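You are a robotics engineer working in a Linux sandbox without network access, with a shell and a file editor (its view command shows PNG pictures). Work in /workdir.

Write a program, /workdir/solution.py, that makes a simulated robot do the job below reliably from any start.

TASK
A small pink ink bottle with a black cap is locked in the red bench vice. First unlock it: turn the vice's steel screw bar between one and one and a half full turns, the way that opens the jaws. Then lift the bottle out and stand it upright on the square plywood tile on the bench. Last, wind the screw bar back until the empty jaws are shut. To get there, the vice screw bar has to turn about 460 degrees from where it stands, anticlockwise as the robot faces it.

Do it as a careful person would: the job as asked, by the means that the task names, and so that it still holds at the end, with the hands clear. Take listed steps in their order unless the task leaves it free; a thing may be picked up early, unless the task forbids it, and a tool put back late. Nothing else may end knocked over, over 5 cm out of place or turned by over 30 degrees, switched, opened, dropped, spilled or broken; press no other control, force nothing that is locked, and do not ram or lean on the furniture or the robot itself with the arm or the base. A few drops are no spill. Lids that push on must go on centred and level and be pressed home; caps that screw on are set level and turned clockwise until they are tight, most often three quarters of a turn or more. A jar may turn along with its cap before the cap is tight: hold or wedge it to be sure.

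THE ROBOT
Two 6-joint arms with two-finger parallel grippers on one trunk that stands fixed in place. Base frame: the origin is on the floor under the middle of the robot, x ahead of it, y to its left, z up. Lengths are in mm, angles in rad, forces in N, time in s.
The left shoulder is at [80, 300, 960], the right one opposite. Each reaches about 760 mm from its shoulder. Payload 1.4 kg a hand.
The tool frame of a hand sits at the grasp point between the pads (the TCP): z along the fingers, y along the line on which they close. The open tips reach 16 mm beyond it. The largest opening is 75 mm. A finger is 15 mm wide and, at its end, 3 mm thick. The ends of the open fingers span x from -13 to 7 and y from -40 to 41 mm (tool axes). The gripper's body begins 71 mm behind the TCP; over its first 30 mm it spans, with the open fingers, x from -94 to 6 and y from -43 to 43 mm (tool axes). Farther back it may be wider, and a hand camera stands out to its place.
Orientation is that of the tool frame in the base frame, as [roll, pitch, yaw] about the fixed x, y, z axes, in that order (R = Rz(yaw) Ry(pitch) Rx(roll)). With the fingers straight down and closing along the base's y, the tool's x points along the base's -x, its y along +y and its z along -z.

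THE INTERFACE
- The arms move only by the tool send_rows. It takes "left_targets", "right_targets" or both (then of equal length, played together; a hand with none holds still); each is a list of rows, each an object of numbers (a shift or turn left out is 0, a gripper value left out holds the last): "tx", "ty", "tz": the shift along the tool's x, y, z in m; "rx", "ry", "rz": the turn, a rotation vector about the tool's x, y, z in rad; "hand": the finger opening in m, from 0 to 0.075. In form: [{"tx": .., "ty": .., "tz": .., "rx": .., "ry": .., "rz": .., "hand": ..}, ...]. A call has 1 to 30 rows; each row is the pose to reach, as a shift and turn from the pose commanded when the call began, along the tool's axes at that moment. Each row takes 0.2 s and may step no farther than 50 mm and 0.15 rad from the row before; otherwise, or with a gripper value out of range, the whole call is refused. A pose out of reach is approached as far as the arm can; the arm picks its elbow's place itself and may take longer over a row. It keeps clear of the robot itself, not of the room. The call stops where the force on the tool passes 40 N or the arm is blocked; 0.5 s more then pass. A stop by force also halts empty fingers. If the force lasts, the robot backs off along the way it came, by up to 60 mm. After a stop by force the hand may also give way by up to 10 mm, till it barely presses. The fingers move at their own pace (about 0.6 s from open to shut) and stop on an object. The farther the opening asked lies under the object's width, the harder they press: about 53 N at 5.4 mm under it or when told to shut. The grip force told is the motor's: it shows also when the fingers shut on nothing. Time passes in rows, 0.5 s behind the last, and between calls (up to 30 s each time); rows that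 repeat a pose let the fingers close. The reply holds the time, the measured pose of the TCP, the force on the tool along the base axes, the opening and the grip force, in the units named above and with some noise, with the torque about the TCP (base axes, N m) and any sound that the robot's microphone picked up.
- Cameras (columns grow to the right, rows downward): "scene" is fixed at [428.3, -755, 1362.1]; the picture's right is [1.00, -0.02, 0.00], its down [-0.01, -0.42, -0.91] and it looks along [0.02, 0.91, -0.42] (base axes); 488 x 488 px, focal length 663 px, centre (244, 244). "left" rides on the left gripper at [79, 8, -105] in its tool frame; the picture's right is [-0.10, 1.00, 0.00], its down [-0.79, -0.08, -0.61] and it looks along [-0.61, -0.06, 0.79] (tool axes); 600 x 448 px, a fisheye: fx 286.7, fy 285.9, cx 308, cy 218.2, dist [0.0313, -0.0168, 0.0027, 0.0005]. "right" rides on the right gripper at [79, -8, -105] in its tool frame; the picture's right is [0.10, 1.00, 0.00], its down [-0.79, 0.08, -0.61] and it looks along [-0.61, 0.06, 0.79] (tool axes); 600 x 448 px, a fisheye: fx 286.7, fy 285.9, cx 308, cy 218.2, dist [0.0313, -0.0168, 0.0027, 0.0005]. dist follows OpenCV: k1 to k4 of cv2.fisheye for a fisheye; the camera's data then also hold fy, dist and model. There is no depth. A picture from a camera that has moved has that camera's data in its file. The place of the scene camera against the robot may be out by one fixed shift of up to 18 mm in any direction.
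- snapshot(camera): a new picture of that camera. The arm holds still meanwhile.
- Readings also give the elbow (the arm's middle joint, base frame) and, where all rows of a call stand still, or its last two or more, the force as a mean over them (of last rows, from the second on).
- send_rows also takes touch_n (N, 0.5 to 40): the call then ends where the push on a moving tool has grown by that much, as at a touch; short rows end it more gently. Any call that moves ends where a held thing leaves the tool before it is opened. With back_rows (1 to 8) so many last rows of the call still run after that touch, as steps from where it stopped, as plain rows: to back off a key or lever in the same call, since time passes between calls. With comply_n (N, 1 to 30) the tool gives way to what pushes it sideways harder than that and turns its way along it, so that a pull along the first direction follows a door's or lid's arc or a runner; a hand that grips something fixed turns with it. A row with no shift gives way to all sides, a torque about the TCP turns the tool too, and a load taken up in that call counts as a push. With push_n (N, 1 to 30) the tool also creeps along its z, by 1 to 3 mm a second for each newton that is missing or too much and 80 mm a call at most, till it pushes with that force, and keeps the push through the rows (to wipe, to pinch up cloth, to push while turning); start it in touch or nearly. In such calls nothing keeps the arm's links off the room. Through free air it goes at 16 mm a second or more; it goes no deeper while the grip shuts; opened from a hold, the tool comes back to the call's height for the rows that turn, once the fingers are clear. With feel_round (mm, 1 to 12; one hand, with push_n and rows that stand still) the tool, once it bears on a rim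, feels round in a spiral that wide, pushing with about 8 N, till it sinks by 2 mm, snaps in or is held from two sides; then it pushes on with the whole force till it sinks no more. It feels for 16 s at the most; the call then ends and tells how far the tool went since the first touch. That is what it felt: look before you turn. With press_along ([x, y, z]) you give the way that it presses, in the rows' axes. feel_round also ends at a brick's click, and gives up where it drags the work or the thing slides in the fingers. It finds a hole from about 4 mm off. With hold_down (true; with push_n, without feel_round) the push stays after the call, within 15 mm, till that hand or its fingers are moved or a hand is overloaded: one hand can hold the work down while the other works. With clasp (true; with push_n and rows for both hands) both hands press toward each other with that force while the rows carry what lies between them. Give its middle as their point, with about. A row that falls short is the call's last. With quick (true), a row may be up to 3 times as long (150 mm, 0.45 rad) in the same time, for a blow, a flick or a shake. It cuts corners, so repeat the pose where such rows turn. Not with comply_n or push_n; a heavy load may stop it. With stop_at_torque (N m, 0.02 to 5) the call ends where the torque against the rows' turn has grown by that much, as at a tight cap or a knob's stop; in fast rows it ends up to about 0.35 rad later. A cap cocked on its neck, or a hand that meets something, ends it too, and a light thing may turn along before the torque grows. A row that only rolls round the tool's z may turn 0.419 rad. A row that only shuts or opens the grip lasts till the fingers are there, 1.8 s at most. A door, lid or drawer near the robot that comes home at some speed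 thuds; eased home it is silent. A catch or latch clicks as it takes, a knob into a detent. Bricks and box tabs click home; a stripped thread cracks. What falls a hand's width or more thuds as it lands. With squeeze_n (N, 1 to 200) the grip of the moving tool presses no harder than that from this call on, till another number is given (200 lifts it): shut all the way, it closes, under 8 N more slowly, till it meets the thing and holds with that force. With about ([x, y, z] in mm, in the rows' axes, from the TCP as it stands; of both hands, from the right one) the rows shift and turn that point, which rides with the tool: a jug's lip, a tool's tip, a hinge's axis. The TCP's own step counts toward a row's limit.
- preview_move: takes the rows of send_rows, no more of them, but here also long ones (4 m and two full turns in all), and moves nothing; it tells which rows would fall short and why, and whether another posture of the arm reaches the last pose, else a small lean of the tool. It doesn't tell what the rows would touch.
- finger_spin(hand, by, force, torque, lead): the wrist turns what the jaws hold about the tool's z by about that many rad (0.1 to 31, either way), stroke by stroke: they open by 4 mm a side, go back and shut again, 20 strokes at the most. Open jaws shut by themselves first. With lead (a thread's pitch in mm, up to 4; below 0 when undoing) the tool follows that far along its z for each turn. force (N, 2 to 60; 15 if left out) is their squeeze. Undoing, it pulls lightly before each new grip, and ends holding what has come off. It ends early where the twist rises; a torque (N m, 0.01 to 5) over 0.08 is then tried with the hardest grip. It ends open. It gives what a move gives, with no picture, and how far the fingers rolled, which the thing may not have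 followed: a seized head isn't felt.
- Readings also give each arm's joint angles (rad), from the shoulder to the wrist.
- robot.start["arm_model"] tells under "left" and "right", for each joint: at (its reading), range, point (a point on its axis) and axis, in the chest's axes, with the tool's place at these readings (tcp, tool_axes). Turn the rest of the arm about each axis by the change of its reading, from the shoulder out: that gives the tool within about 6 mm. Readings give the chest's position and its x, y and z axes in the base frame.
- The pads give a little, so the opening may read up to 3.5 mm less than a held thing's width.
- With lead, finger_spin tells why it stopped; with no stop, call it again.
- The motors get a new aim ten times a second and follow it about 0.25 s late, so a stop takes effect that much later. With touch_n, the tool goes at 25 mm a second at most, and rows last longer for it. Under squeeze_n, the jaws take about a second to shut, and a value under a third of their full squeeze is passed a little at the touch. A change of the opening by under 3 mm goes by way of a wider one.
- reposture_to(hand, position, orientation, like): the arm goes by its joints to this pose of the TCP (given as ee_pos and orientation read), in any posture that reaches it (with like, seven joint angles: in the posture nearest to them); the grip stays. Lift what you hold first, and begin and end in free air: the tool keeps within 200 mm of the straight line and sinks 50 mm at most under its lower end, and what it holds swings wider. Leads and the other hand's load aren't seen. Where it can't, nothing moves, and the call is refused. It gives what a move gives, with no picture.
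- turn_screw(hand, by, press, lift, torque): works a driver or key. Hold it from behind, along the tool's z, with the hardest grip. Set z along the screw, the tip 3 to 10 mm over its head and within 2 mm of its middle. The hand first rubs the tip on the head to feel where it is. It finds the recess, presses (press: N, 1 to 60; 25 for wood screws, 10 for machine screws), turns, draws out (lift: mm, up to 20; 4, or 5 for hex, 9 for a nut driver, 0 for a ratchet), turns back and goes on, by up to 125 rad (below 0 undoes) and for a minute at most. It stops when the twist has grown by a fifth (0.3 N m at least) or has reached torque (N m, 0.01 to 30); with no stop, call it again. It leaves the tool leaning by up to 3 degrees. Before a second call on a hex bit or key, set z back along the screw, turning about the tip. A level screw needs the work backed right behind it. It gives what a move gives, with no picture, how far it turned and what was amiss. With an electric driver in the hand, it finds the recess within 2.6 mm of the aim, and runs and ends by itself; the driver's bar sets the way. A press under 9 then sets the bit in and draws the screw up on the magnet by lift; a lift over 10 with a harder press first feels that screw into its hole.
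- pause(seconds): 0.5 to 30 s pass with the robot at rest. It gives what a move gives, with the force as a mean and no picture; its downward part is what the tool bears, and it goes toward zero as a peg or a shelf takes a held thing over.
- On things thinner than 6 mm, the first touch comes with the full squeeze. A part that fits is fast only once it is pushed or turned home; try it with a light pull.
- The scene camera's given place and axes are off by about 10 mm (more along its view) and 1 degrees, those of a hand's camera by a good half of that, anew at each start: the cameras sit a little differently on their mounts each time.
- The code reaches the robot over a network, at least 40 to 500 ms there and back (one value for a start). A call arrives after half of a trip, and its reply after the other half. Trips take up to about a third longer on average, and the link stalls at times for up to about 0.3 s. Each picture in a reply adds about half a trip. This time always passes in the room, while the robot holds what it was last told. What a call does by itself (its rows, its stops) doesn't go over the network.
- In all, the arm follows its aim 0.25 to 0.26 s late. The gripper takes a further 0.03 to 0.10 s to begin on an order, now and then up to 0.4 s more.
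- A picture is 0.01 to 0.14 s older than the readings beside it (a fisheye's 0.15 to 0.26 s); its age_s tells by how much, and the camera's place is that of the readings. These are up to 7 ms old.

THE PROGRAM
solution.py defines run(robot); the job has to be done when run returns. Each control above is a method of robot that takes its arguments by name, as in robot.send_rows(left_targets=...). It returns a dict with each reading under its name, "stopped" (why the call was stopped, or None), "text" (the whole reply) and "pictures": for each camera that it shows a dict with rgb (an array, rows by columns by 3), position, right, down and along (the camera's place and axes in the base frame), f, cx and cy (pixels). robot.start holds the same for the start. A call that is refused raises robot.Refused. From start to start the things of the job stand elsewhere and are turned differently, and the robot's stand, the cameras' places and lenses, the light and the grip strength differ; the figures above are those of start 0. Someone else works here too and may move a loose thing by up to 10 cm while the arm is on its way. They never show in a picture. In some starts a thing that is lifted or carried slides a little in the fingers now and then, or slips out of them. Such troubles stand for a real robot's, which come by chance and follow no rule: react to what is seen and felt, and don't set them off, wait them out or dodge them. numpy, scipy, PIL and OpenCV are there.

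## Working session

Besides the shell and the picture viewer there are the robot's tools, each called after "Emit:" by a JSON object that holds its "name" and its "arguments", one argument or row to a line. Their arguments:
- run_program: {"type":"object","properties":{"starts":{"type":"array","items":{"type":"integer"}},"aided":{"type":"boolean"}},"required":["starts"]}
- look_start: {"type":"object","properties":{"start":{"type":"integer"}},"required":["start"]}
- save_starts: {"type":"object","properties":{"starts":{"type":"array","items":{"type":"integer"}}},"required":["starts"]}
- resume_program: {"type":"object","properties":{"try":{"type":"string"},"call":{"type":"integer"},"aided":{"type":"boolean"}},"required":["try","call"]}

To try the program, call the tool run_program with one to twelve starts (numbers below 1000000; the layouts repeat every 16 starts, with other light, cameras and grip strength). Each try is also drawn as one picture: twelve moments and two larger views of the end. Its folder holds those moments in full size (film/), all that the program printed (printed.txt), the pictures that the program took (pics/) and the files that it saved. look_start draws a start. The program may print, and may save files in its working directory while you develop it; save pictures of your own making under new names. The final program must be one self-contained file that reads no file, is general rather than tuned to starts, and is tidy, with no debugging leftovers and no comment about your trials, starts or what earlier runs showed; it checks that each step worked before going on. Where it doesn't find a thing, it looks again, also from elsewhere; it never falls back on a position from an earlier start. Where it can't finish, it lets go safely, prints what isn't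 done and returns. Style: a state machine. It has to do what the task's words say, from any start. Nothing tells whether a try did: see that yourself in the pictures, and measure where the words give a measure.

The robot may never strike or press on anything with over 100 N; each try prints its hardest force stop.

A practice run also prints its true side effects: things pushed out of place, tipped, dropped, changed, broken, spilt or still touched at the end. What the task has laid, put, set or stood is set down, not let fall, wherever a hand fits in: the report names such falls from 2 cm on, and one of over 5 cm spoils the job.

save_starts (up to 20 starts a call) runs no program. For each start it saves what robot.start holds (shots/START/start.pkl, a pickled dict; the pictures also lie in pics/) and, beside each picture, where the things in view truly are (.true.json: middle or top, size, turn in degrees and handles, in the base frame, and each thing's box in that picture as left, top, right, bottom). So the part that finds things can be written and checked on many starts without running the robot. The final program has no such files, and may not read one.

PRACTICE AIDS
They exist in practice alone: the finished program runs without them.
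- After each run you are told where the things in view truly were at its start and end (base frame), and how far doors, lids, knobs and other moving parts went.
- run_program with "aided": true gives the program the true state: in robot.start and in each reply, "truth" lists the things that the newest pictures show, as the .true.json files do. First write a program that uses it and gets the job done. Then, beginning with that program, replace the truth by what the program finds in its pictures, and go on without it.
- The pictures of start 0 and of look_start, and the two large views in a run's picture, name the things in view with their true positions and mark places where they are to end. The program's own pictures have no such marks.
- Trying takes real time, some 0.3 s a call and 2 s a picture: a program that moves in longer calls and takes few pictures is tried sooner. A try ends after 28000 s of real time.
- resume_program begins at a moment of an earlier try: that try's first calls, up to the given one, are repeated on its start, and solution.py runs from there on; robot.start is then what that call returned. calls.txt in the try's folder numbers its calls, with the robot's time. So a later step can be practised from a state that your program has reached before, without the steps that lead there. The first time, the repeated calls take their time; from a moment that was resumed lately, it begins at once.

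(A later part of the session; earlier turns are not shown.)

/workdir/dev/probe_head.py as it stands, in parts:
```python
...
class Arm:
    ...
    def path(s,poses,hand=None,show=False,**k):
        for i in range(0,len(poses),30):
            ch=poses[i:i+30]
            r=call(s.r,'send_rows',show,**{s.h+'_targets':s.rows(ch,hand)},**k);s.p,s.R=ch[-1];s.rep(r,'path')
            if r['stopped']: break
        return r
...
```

Emit:
{"name": "run_program", "arguments": {
  "starts": [228,229,230,231,232,233,234,235,236,237,238,239]
}}

```text
start 228: the program ran to its end; ended at 417 s after 266 calls; force stops 0; side effects: none; picture: runs/031_start228/film.png
truly, at the start (base frame, mm): vice screw bar middle [574.0, 79.0, 946.0], turned to 2340.0 degrees (shut 0.0, open 200.0); settled ink bottle middle [638.0, 143.0, 1010.0], turned 45.0 degrees; plywood tile middle [491.0, 364.0, 904.0], turned 143.0 degrees; new ball bearing middle [408.0, 521.0, 906.0], turned -45.0 degrees; vice jaw middle [627.0, 132.0, 970.0], slid to 39.0 (shut 0.0, open 80.0); damp filament spool middle [704.0, -577.0, 932.0], turned -135.0 degrees
truly, at the end (base frame, mm): vice screw bar middle [602.0, 107.0, 946.0], turned to -0.0 degrees (shut 0.0, open 200.0); settled ink bottle middle [497.0, 366.0, 956.0], turned 72.0 degrees; plywood tile middle [492.0, 364.0, 904.0], turned 143.0 degrees; new ball bearing middle [408.0, 521.0, 906.0], turned -45.0 degrees; vice jaw middle [654.0, 160.0, 970.0], slid to 0.0 (shut 0.0, open 80.0); damp filament spool middle [704.0, -577.0, 932.0], turned -135.0 degrees
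truly, parts that move: vice screw bar turns from 0 (shut) to 200 (open) degrees: 2340 at the start, -0 to 2802.3 on the way, -0 at the end; vice jaw slides from 0 (shut) to 80 (open) mm: 39 at the start, 0 to 46.7 on the way, 0 at the end

start 229: the program ran to its end; ended at 477 s after 309 calls; force stops 0; side effects: none; picture: runs/031_start229/film.png
truly, at the start (base frame, mm): vice screw bar middle [612.0, -200.0, 946.0], turned to 2340.0 degrees (shut 0.0, open 200.0); settled ink bottle middle [703.0, -200.0, 1010.0], turned 0.0 degrees; plywood tile middle [821.0, 152.0, 904.0], turned 177.0 degrees; vice jaw middle [687.0, -200.0, 970.0], slid to 39.0 (shut 0.0, open 80.0); new filament spool middle [540.0, -726.0, 932.0], turned -180.0 degrees
truly, at the end (base frame, mm): vice screw bar middle [651.0, -200.0, 946.0], turned to -0.0 degrees (shut 0.0, open 200.0); settled ink bottle middle [803.0, 157.0, 956.0], turned 18.0 degrees; plywood tile middle [821.0, 152.0, 904.0], turned 177.0 degrees; damp filament spool middle [240.0, -756.0, 932.0], turned -180.0 degrees; new filament spool middle [540.0, -726.0, 932.0], turned -180.0 degrees
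truly, parts that move: vice screw bar turns from 0 (shut) to 200 (open) degrees: 2340 at the start, -0 to 2800.4 on the way, -0 at the end; vice jaw slides from 0 (shut) to 80 (open) mm: 39 at the start, -0 to 46.7 on the way, -0 at the end

start 230: the program ran to its end; ended at 409 s after 266 calls; force stops 0; side effects: none; picture: runs/031_start230/film.png
truly, at the start (base frame, mm): vice screw bar middle [574.0, -62.0, 946.0], turned to 2340.0 degrees (shut 0.0, open 200.0); settled ink bottle middle [638.0, 2.0, 1010.0], turned 45.0 degrees; plywood tile middle [670.0, 242.0, 904.0], turned -153.0 degrees; new ball bearing middle [486.0, 385.0, 906.0], turned -45.0 degrees; vice jaw middle [627.0, -9.0, 970.0], slid to 39.0 (shut 0.0, open 80.0)
truly, at the end (base frame, mm): vice screw bar middle [602.0, -35.0, 946.0], turned to -0.0 degrees (shut 0.0, open 200.0); settled ink bottle middle [667.0, 246.0, 956.0], turned 66.0 degrees; plywood tile middle [670.0, 242.0, 904.0], turned -153.0 degrees; new ball bearing middle [486.0, 385.0, 906.0], turned -45.0 degrees
truly, parts that move: vice screw bar turns from 0 (shut) to 200 (open) degrees: 2340 at the start, -0 to 2800.9 on the way, -0 at the end; vice jaw slides from 0 (shut) to 80 (open) mm: 39 at the start, -0 to 46.7 on the way, 0 at the end

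start 231: the program ran to its end; ended at 456 s after 266 calls; force stops 0; side effects: none; picture: runs/031_start231/film.png
truly, at the start (base frame, mm): vice screw bar middle [609.0, 114.0, 946.0], turned to 2340.0 degrees (shut 0.0, open 200.0); settled ink bottle middle [674.0, 179.0, 1010.0], turned 45.0 degrees; plywood tile middle [494.0, 456.0, 904.0], turned -146.0 degrees; new ball bearing middle [455.0, 569.0, 906.0], turned -45.0 degrees; vice jaw middle [662.0, 167.0, 970.0], slid to 39.0 (shut 0.0, open 80.0); damp filament spool middle [740.0, -542.0, 932.0], turned -135.0 degrees
truly, at the end (base frame, mm): vice screw bar middle [637.0, 142.0, 946.0], turned to -0.0 degrees (shut 0.0, open 200.0); settled ink bottle middle [494.0, 458.0, 956.0], turned 77.0 degrees; plywood tile middle [494.0, 456.0, 904.0], turned -146.0 degrees; new ball bearing middle [455.0, 569.0, 906.0], turned -45.0 degrees; vice jaw middle [690.0, 195.0, 970.0], slid to 0.0 (shut 0.0, open 80.0); resin beaker middle [379.0, -832.0, 970.0], turned -135.0 degrees; damp filament spool middle [740.0, -542.0, 932.0], turned -135.0 degrees
truly, parts that move: vice screw bar turns from 0 (shut) to 200 (open) degrees: 2340 at the start, -0 to 2801.2 on the way, -0 at the end; vice jaw slides from 0 (shut) to 80 (open) mm: 39 at the start, 0 to 46.7 on the way, 0 at the end

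start 232: the program ran to its end; ended at 477 s after 298 calls; force stops 0; side effects: none; picture: runs/031_start232/film.png
truly, at the start (base frame, mm): vice screw bar middle [512.0, -300.0, 946.0], turned to 2340.0 degrees (shut 0.0, open 200.0); settled ink bottle middle [603.0, -300.0, 1010.0], turned 0.0 degrees; plywood tile middle [781.0, 16.0, 904.0], turned 91.0 degrees; damp filament spool middle [140.0, -856.0, 932.0], turned -180.0 degrees; new filament spool middle [440.0, -826.0, 932.0], turned -180.0 degrees
truly, at the end (base frame, mm): vice screw bar middle [551.0, -300.0, 946.0], turned to -0.0 degrees (shut 0.0, open 200.0); settled ink bottle middle [775.0, 18.0, 956.0], turned 33.0 degrees; plywood tile middle [781.0, 16.0, 904.0], turned 91.0 degrees; vice jaw middle [626.0, -300.0, 970.0], slid to -0.0 (shut 0.0, open 80.0)
truly, parts that move: vice screw bar turns from 0 (shut) to 200 (open) degrees: 2340 at the start, -0 to 2798.4 on the way, -0 at the end; vice jaw slides from 0 (shut) to 80 (open) mm: 39 at the start, 0 to 46.6 on the way, -0 at the end

start 233: the program ran to its end; ended at 440 s after 252 calls; force stops 0; side effects: none; picture: runs/031_start233/film.png
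truly, at the start (base frame, mm): vice screw bar middle [462.0, -300.0, 946.0], turned to 2340.0 degrees (shut 0.0, open 200.0); settled ink bottle middle [553.0, -300.0, 1010.0], turned 0.0 degrees; plywood tile middle [706.0, -117.0, 904.0], turned -31.0 degrees; vice jaw middle [537.0, -300.0, 970.0], slid to 39.0 (shut 0.0, open 80.0); new ball bearing middle [716.0, 182.0, 906.0], turned -90.0 degrees
truly, at the end (base frame, mm): vice screw bar middle [501.0, -300.0, 946.0], turned to -0.0 degrees (shut 0.0, open 200.0); settled ink bottle middle [709.0, -120.0, 956.0], turned 13.0 degrees; plywood tile middle [706.0, -117.0, 904.0], turned -31.0 degrees; vice jaw middle [576.0, -300.0, 970.0], slid to -0.0 (shut 0.0, open 80.0)
truly, parts that move: vice screw bar turns from 0 (shut) to 200 (open) degrees: 2340 at the start, -0 to 2795.9 on the way, -0 at the end; vice jaw slides from 0 (shut) to 80 (open) mm: 39 at the start, 0 to 46.6 on the way, -0 at the end

start 234: the program ran to its end; ended at 449 s after 265 calls; force stops 0; side effects: none; picture: runs/031_start234/film.png
truly, at the start (base frame, mm): vice screw bar middle [562.0, -350.0, 946.0], turned to 2340.0 degrees (shut 0.0, open 200.0); settled ink bottle middle [653.0, -350.0, 1010.0], turned 0.0 degrees; plywood tile middle [699.0, 25.0, 904.0], turned -86.0 degrees; damp filament spool middle [190.0, -906.0, 932.0], turned -180.0 degrees; new filament spool middle [490.0, -876.0, 932.0], turned -180.0 degrees; new ball bearing middle [816.0, 259.0, 906.0], turned -90.0 degrees
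truly, at the end (base frame, mm): vice screw bar middle [601.0, -350.0, 946.0], turned to -0.0 degrees (shut 0.0, open 200.0); settled ink bottle middle [697.0, 26.0, 956.0], turned 31.0 degrees; plywood tile middle [701.0, 26.0, 904.0], turned -86.0 degrees; vice jaw middle [676.0, -350.0, 970.0], slid to -0.0 (shut 0.0, open 80.0)
truly, parts that move: vice screw bar turns from 0 (shut) to 200 (open) degrees: 2340 at the start, -0 to 2800.3 on the way, -0 at the end; vice jaw slides from 0 (shut) to 80 (open) mm: 39 at the start, -0 to 46.7 on the way, -0 at the end

start 235: the program ran to its end; ended at 535 s after 305 calls; force stops 0; side effects: none; picture: runs/031_start235/film.png
truly, at the start (base frame, mm): vice screw bar middle [562.0, -150.0, 946.0], turned to 2340.0 degrees (shut 0.0, open 200.0); settled ink bottle middle [653.0, -150.0, 1010.0], turned 0.0 degrees; plywood tile middle [695.0, 258.0, 904.0], turned 40.0 degrees; vice jaw middle [637.0, -150.0, 970.0], slid to 39.0 (shut 0.0, open 80.0); new filament spool middle [490.0, -676.0, 932.0], turned -180.0 degrees; new ball bearing middle [816.0, 340.0, 906.0], turned -90.0 degrees
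truly, at the end (base frame, mm): vice screw bar middle [601.0, -150.0, 946.0], turned to -0.0 degrees (shut 0.0, open 200.0); settled ink bottle middle [694.0, 260.0, 956.0], turned 32.0 degrees; plywood tile middle [695.0, 258.0, 904.0], turned 40.0 degrees; new filament spool middle [490.0, -676.0, 932.0], turned -180.0 degrees; vice jaw middle [676.0, -150.0, 970.0], slid to -0.0 (shut 0.0, open 80.0); damp filament spool middle [190.0, -706.0, 932.0], turned -180.0 degrees
truly, parts that move: vice screw bar turns from 0 (shut) to 200 (open) degrees: 2340 at the start, -0 to 2798.8 on the way, -0 at the end; vice jaw slides from 0 (shut) to 80 (open) mm: 39 at the start, 0 to 46.6 on the way, -0 at the end

start 236: the program ran to its end; ended at 452 s after 260 calls; force stops 0; side effects: none; picture: runs/031_start236/film.png
truly, at the start (base frame, mm): vice screw bar middle [462.0, -300.0, 946.0], turned to 2340.0 degrees (shut 0.0, open 200.0); settled ink bottle middle [553.0, -300.0, 1010.0], turned 0.0 degrees; plywood tile middle [683.0, 147.0, 904.0], turned 16.0 degrees; vice jaw middle [537.0, -300.0, 970.0], slid to 39.0 (shut 0.0, open 80.0); new ball bearing middle [716.0, 320.0, 906.0], turned -90.0 degrees
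truly, at the end (base frame, mm): vice screw bar middle [501.0, -300.0, 946.0], turned to -0.0 degrees (shut 0.0, open 200.0); settled ink bottle middle [680.0, 144.0, 956.0], turned 31.0 degrees; plywood tile middle [683.0, 147.0, 904.0], turned 16.0 degrees; vice jaw middle [576.0, -300.0, 970.0], slid to -0.0 (shut 0.0, open 80.0); new ball bearing middle [716.0, 320.0, 906.0], turned -90.0 degrees
truly, parts that move: vice screw bar turns from 0 (shut) to 200 (open) degrees: 2340 at the start, -0 to 2797.2 on the way, -0 at the end; vice jaw slides from 0 (shut) to 80 (open) mm: 39 at the start, -0 to 46.6 on the way, -0 at the end

start 237: the program ran to its end; ended at 478 s after 254 calls; force stops 0; side effects: none; picture: runs/031_start237/film.png
truly, at the start (base frame, mm): vice screw bar middle [462.0, -300.0, 946.0], turned to 2340.0 degrees (shut 0.0, open 200.0); settled ink bottle middle [553.0, -300.0, 1010.0], turned 0.0 degrees; plywood tile middle [775.0, -22.0, 904.0], turned -132.0 degrees; vice jaw middle [537.0, -300.0, 970.0], slid to 39.0 (shut 0.0, open 80.0); new ball bearing middle [761.0, 130.0, 906.0], turned -90.0 degrees
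truly, at the end (base frame, mm): vice screw bar middle [501.0, -300.0, 946.0], turned to -0.0 degrees (shut 0.0, open 200.0); settled ink bottle middle [763.0, -27.0, 956.0], turned 22.0 degrees; plywood tile middle [775.0, -22.0, 904.0], turned -132.0 degrees; vice jaw middle [576.0, -300.0, 970.0], slid to -0.0 (shut 0.0, open 80.0)
truly, parts that move: vice screw bar turns from 0 (shut) to 200 (open) degrees: 2340 at the start, -0 to 2798.7 on the way, -0 at the end; vice jaw slides from 0 (shut) to 80 (open) mm: 39 at the start, 0 to 46.6 on the way, -0 at the end

start 238: the program ran to its end; ended at 487 s after 275 calls; force stops 1, the hardest at 40 N; side effects: none; picture: runs/031_start238/film.png
truly, at the start (base frame, mm): vice screw bar middle [462.0, -300.0, 946.0], turned to 2340.0 degrees (shut 0.0, open 200.0); settled ink bottle middle [553.0, -300.0, 1010.0], turned 0.0 degrees; plywood tile middle [641.0, -68.0, 904.0], turned -58.0 degrees; vice jaw middle [537.0, -300.0, 970.0], slid to 39.0 (shut 0.0, open 80.0); new ball bearing middle [716.0, 54.0, 906.0], turned -90.0 degrees
truly, at the end (base frame, mm): vice screw bar middle [501.0, -300.0, 946.0], turned to -0.0 degrees (shut 0.0, open 200.0); settled ink bottle middle [642.0, -68.0, 956.0], turned 22.0 degrees; plywood tile middle [641.0, -68.0, 904.0], turned -59.0 degrees; vice jaw middle [576.0, -300.0, 970.0], slid to 0.0 (shut 0.0, open 80.0)
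truly, parts that move: vice screw bar turns from 0 (shut) to 200 (open) degrees: 2340 at the start, -0 to 2799.8 on the way, -0 at the end; vice jaw slides from 0 (shut) to 80 (open) mm: 39 at the start, 0 to 46.7 on the way, 0 at the end

start 239: the program ran to its end; ended at 478 s after 271 calls; force stops 0; side effects: none; picture: runs/031_start239/film.png
truly, at the start (base frame, mm): vice screw bar middle [503.0, 8.0, 946.0], turned to 2340.0 degrees (shut 0.0, open 200.0); settled ink bottle middle [568.0, 73.0, 1010.0], turned 45.0 degrees; plywood tile middle [547.0, 359.0, 904.0], turned 41.0 degrees; new ball bearing middle [320.0, 551.0, 906.0], turned -45.0 degrees; vice jaw middle [556.0, 61.0, 970.0], slid to 39.0 (shut 0.0, open 80.0); damp filament spool middle [634.0, -648.0, 932.0], turned -135.0 degrees; new filament spool middle [824.0, -414.0, 932.0], turned -135.0 degrees
truly, at the end (base frame, mm): vice screw bar middle [531.0, 36.0, 946.0], turned to -0.0 degrees (shut 0.0, open 200.0); settled ink bottle middle [543.0, 359.0, 956.0], turned 78.0 degrees; plywood tile middle [547.0, 359.0, 904.0], turned 41.0 degrees; new ball bearing middle [320.0, 551.0, 906.0], turned -45.0 degrees; vice jaw middle [584.0, 89.0, 970.0], slid to -0.0 (shut 0.0, open 80.0); damp filament spool middle [634.0, -648.0, 932.0], turned -135.0 degrees
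truly, parts that move: vice screw bar turns from 0 (shut) to 200 (open) degrees: 2340 at the start, -0 to 2798.3 on the way, -0 at the end; vice jaw slides from 0 (shut) to 80 (open) mm: 39 at the start, 0 to 46.6 on the way, -0 at the end
```

```bash
cd /workdir; for r in runs/03[01]_*; do echo "$(basename $r): printed $(wc -c < $r/printed.txt) left-tool $(grep -c 'left the tool' $r/calls.txt)"; done; head -c 1500 runs/030_start220/calls.txt; ls runs/030_start220
```

```text
030_start216: printed 0 left-tool 0
030_start217: printed 0 left-tool 0
030_start218: printed 0 left-tool 0
030_start219: printed 0 left-tool 0
030_start220: printed 0 left-tool 0
030_start221: printed 0 left-tool 0
030_start222: printed 0 left-tool 0
030_start223: printed 0 left-tool 0
030_start224: printed 0 left-tool 0
030_start225: printed 0 left-tool 0
030_start226: printed 0 left-tool 0
030_start227: printed 0 left-tool 0
031_start228: printed 0 left-tool 0
031_start229: printed 0 left-tool 0
031_start230: printed 0 left-tool 0
031_start231: printed 0 left-tool 0
031_start232: printed 0 left-tool 0
031_start233: printed 0 left-tool 0
031_start234: printed 0 left-tool 0
031_start235: printed 0 left-tool 0
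031_start236: printed 0 left-tool 0
031_start237: printed 0 left-tool 0
031_start238: printed 0 left-tool 0
031_start239: printed 0 left-tool 0
1 2.7 s send_rows
2 3.0 s snapshot
3 4.8 s send_rows
4 5.1 s snapshot
5 8.3 s send_rows
6 8.5 s snapshot
7 10.4 s send_rows
8 10.6 s snapshot
9 11.3 s snapshot
10 15.6 s send_rows
11 15.8 s snapshot
12 20.3 s send_rows
13 20.6 s snapshot
14 22.4 s send_rows
15 23.8 s send_rows
16 25.0 s send_rows
17 25.2 s snapshot
18 27.1 s send_rows
19 28.2 s send_rows
20 29.9 s send_rows
21 32.9 s send_rows
22 34.7 s send_rows
23 36.4 s send_rows
24 39.2 s send_rows
25 40.4 s send_rows
26 40.6 s snapshot
27 42.6 s send_rows
28 44.3 s send_rows
29 47.3 s send_rows
30 49.0 s send_rows
31 50.7 s send_rows
32 53.5 s send_rows
33 54.7 s send_rows
34 54.9 s snapshot
35 57.1 s send_rows
36 58.3 s send_rows
37 60.0 s send_rows
38 62.7 s send_rows
39 64.4 s send_rows
40 66.0 s send_rows
41 67.4 s send_rows
42 70.5 s send_rows
43 72.3 s send_rows
44 72.5 s snapshot
45 74.0 s send_rows
46 74.3 s snapshot
47 77.0 s send_rows
48 77.2 s snapshot
49 81.2 s send_rows
50 81.4 s snapshot
51 86.2 s send_rows
52 89.8 s send_rows
53 90.0 s snapshot
54 93.1 s send_rows
55 93.3 s snapshot
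56 95.7 s send_rows
57 95.9 s snapshot
58 97.9 s send_rows
59 98.1 s snapshot
60 100.2 s send_rows
61 101.4 s send_rows
62 102.8 s send_rows
63 103.9 s send_rows
64 105.7 s send_rows
65 107.0 s send_rows
66 108.8 s send_rows
67 111.1 s send_rows
68 111.3 s snapshot
69 114.5 s send_rows
70 115.8 s send_rows
71 117.1 s send_rows
72 118.9 s send_rows
73 120.6 s send_rows
74 122.1 s send_rows
75 123.5 s send_rows
76 125.0 s send_rocalls.txt
film
film.png
pics
printed.txt
solution.py
```

```bash
cd /workdir && md5sum solution.py dev/bak/final_030.py runs/030_start216/solution.py runs/031_start239/solution.py; ls runs/031_start238/pics | tr '\n' ' '; echo; ls runs/030_start222/pics | tr '\n' ' '; echo; for r in 031_start238 030_start222; do awk '{printf "%s", ($4=="snapshot"?" S"$1" ":($4=="send_rows"?".":"R"))}' runs/$r/calls.txt; echo; done
```

```text
49933720fec4aafb280e0235be56a2aa  solution.py
49933720fec4aafb280e0235be56a2aa  dev/bak/final_030.py
49933720fec4aafb280e0235be56a2aa  runs/030_start216/solution.py
49933720fec4aafb280e0235be56a2aa  runs/031_start239/solution.py
000_left.json 000_left.png 000_right.json 000_right.png 000_scene.json 000_scene.png 002_left.json 002_left.png 005_left.json 005_left.png 007_right.json 007_right.png 010_right.json 010_right.png 011_scene.json 011_scene.png 013_right.json 013_right.png 016_right.json 016_right.png 021_right.json 021_right.png 033_right.json 033_right.png 043_right.json 043_right.png 055_right.json 055_right.png 057_right.json 057_right.png 060_scene.json 060_scene.png 062_right.json 062_right.png 065_right.json 065_right.png 067_right.json 067_right.png 070_right.json 070_right.png 072_right.json 072_right.png 086_right.json 086_right.png 094_right.json 094_right.png 095_right.json 095_right.png 108_right.json 108_right.png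 114_right.json 114_right.png 117_right.json 117_right.png 121_right.json 121_right.png 131_right.json 131_right.png 140_right.json 140_right.png 149_right.json 149_right.png 158_right.json 158_right.png 167_right.json 167_right.png 179_right.json 179_right.png 190_right.json 190_right.png 199_right.json 199_right.png 208_right.json 208_right.png 219_right.json 219_right.png 230_right.json 230_right.png 241_right.json 241_right.png 251_right.json 251_right.png 262_right.json 262_right.png 273_right.json 273_right.png 285_right.json 285_right.png 296_right.json 296_right.png 298_right.json 298_right.png 303_right.json 303_right.png 314_right.json 314_right.png 316_right.json 316_right.png 
000_left.json 000_left.png 000_right.json 000_right.png 000_scene.json 000_scene.png 002_left.json 002_left.png 004_left.json 004_left.png 007_right.json 007_right.png 009_right.json 009_right.png 010_scene.json 010_scene.png 012_right.json 012_right.png 015_right.json 015_right.png 019_right.json 019_right.png 030_right.json 030_right.png 041_right.json 041_right.png 052_right.json 052_right.png 054_right.json 054_right.png 057_scene.json 057_scene.png 059_right.json 059_right.png 062_right.json 062_right.png 064_right.json 064_right.png 067_right.json 067_right.png 069_right.json 069_right.png 081_right.json 081_right.png 090_right.json 090_right.png 091_right.json 091_right.png 103_right.json 103_right.png 109_right.json 109_right.png 112_right.json 112_right.png 116_right.json 116_right.png 126_right.json 126_right.png 135_right.json 135_right.png 146_right.json 146_right.png 155_right.json 155_right.png 164_right.json 164_right.png 173_right.json 173_right.png 182_right.json 182_right.png 193_right.json 193_right.png 202_right.json 202_right.png 212_right.json 212_right.png 222_right.json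 222_right.png 232_right.json 232_right.png 241_right.json 241_right.png 250_right.json 250_right.png 261_right.json 261_right.png 272_right.json 272_right.png 274_right.json 274_right.png 279_right.json 279_right.png 289_right.json 289_right.png 291_right.json 291_right.png 
. S2 . S4 . S6 . S8  S9 . S11 . S13 ... S17 ........ S26 ....... S34 ........ S43 . S45 . S47 . S49 . S51 . S53 . S55 . S57 .......... S68 ...... S75  S76 .......... S87 .... S92 . S94 ... S98 ....... S106 ....... S114 ....... S122 ....... S130 ....... S138 .....R... S148 .....R... S158 ....... S166 ....... S174 .....R... S184 ......... S194 .....R... S204 ........ S213 ......... S223 ......R... S234 ......R... S245 ....R.... S255 . S257 ... S261 .......... S272 . S274 .
. S2 . S4 . S6 . S8  S9 . S11 . S13 ... S17 ....... S25 ........ S34 ........ S43 . S45 . S47 . S49 . S51 . S53 . S55 . S57 ......... S67 ...... S74  S75 ......... S85 .... S90 . S92 ... S96 ....... S104 ....... S112 ........ S121 ....... S129 ....... S137 ....... S145 ....... S153 .....R... S163 ....... S171 ........ S180 ....R... S189 ....R... S198 ....... S206 ........ S215 .....R... S225 ....R.... S235 . S237 ... S241 ......... S251 . S253 .
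```

View /workdir/runs/031_start238/film.png

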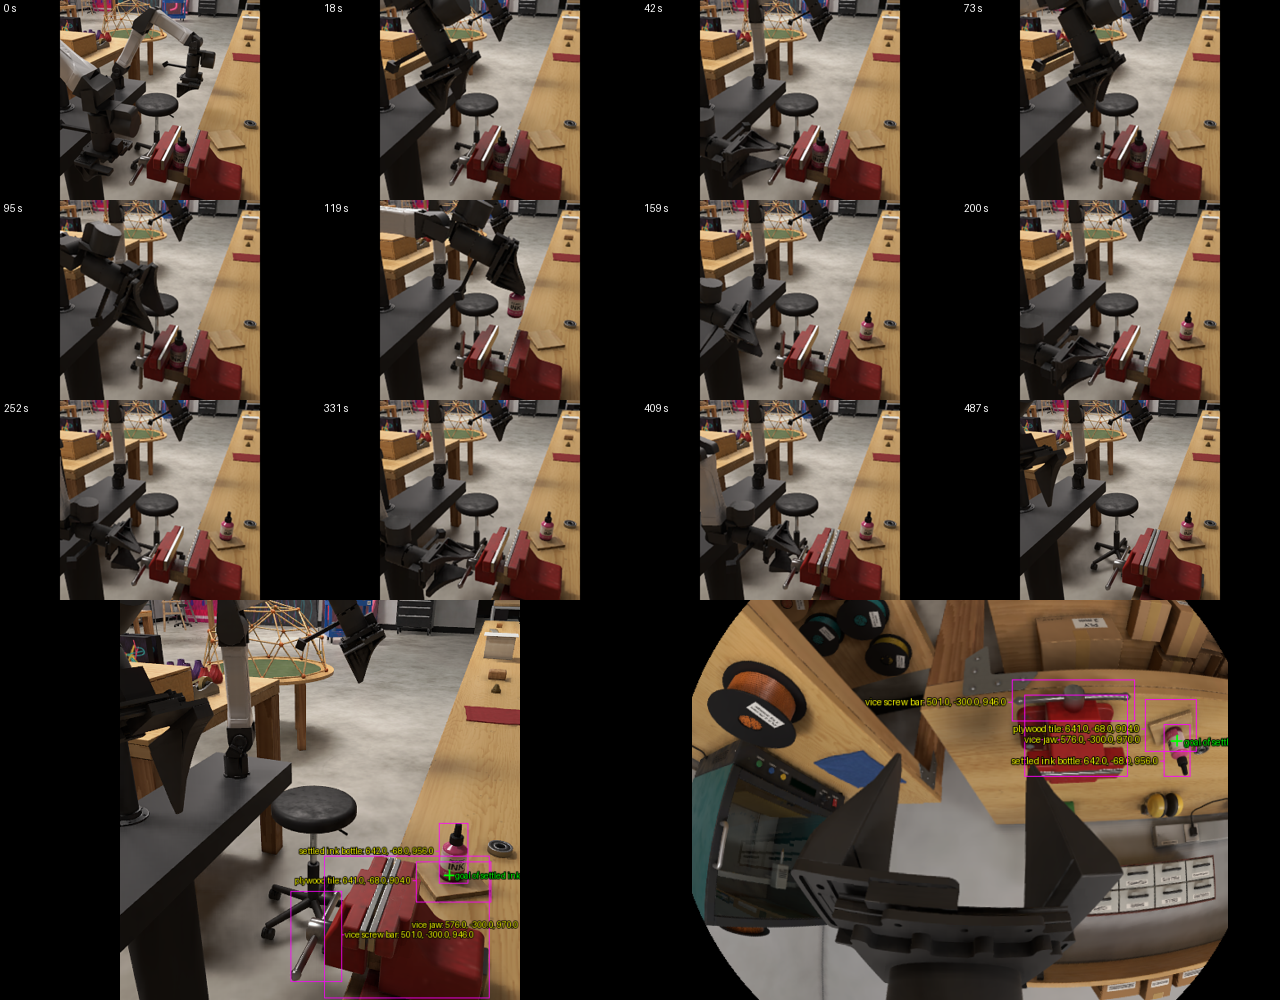

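View /workdir/runs/031_start229/film.png

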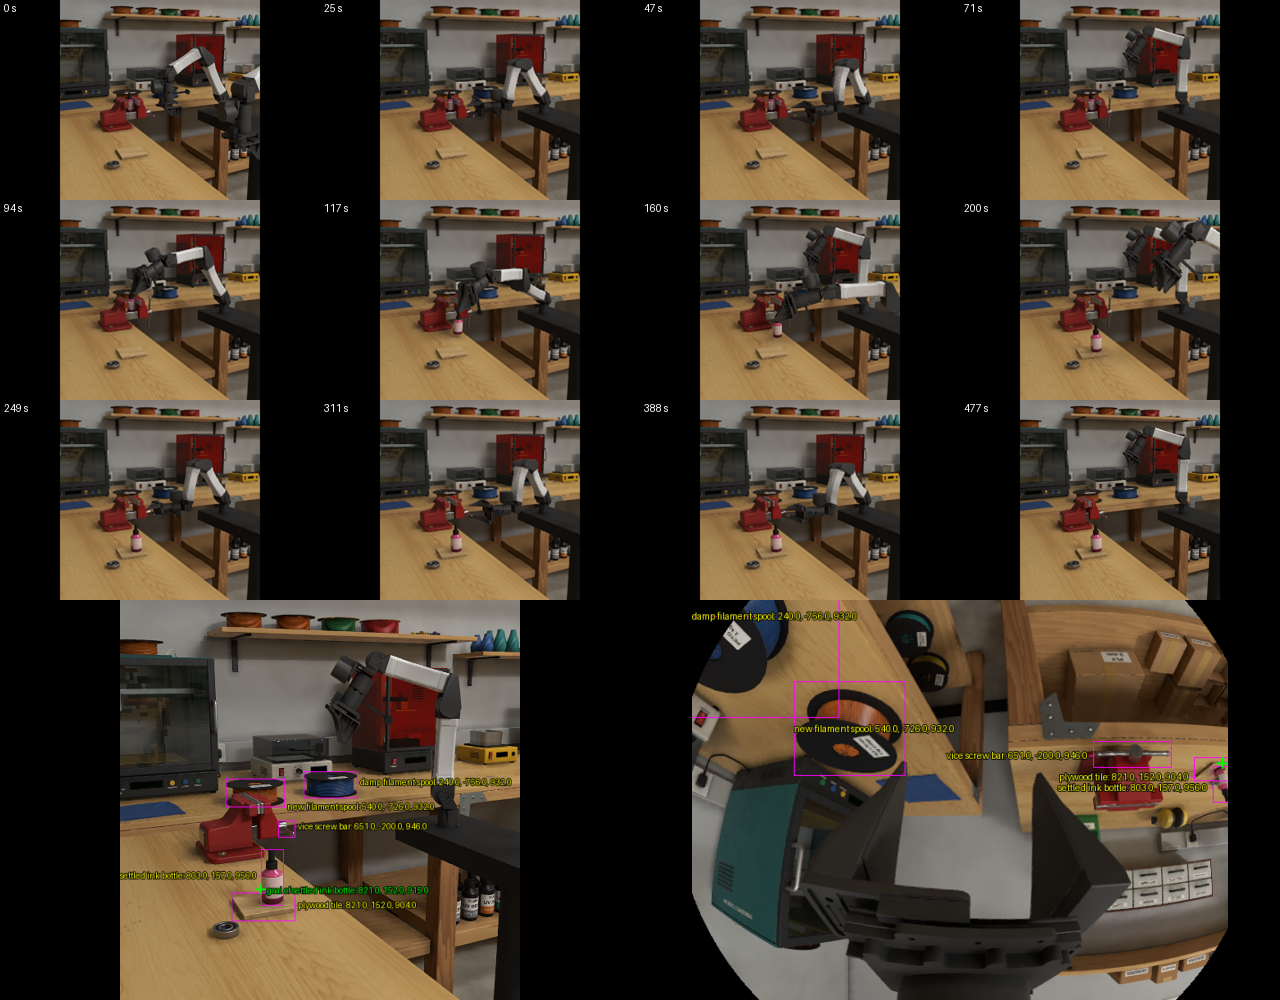

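```bash
cd /workdir && python3 - <<'E'
import glob,os
from PIL import Image,ImageDraw
cells=[]
for r in sorted(glob.glob('runs/03[01]_*')):
    calls=[l.split() for l in open(r+'/calls.txt')]
    snaps=[int(c[0]) for c in calls if c[3]=='snapshot']
    pics=[p for p in sorted(glob.glob(r+'/pics/*.png')) if not os.path.basename(p).startswith('000')]
    assert len(pics)==len(snaps)
    pairs=[i for i in range(1,len(snaps)) if snaps[i]==snaps[i-1]+1 and snaps[i]>50]
    print(r[-3:],len(snaps),len(pairs),''.join(os.path.basename(p)[4] for p in pics[10:pairs[-1]+3]))
    im=Image.open(pics[pairs[-1]+1]).convert('RGB').crop((208,110,408,310))
    ImageDraw.Draw(im).text((3,3),r[-3:],fill=(255,255,0)); cells.append(im)
S=Image.new('RGB',(1200,800))
for i,c in enumerate(cells): S.paste(c,(i%6*200,i//6*200))
S.save('dev/grips_030.png')
E
```

```text
216 53 1 rrslrrrrrrrrlllllllll
217 45 1 rrsrrrrrrrrrr
218 45 1 rrslrrrrrrrrr
219 53 1 rrslrrrrrrrrlllllllll
220 45 1 rrslrrrrrrrrr
221 45 1 rrsrrrrrrrrrr
222 45 1 rrsrrrrrrrrrr
223 46 1 rrrsllllllllll
224 45 1 rrslrrrrrrrrr
225 45 1 rrsllllllllll
226 45 1 rrsrrrrrrrrrr
227 45 1 rrsrrrrrrrrrr
228 45 1 rrsllllllllll
229 53 1 rrslrrrrrrrrlllllllll
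230 45 1 rrsllllllllll
231 45 1 rrsllllllllll
232 53 1 rrsrrrrrrrrrlllllllll
233 45 1 rrsrrrrrrrrrr
234 45 1 rrslrrrrrrrrr
235 55 2 rrslrrrrrrrrrrlllllllll
236 45 1 rrslrrrrrrrrr
237 45 1 rrsrrrrrrrrrr
238 46 1 rrsrrrrrrrrrr
239 45 1 rrsllllllllll
```

View /workdir/dev/grips_030.png

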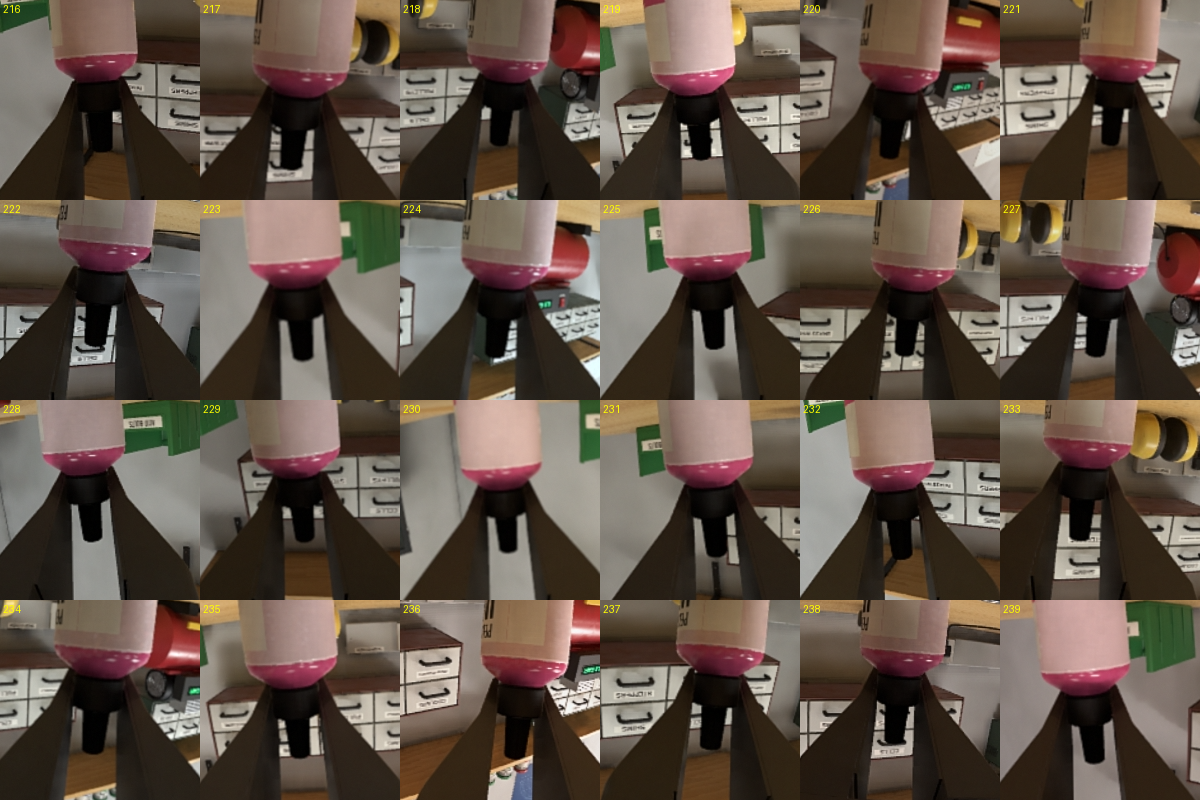

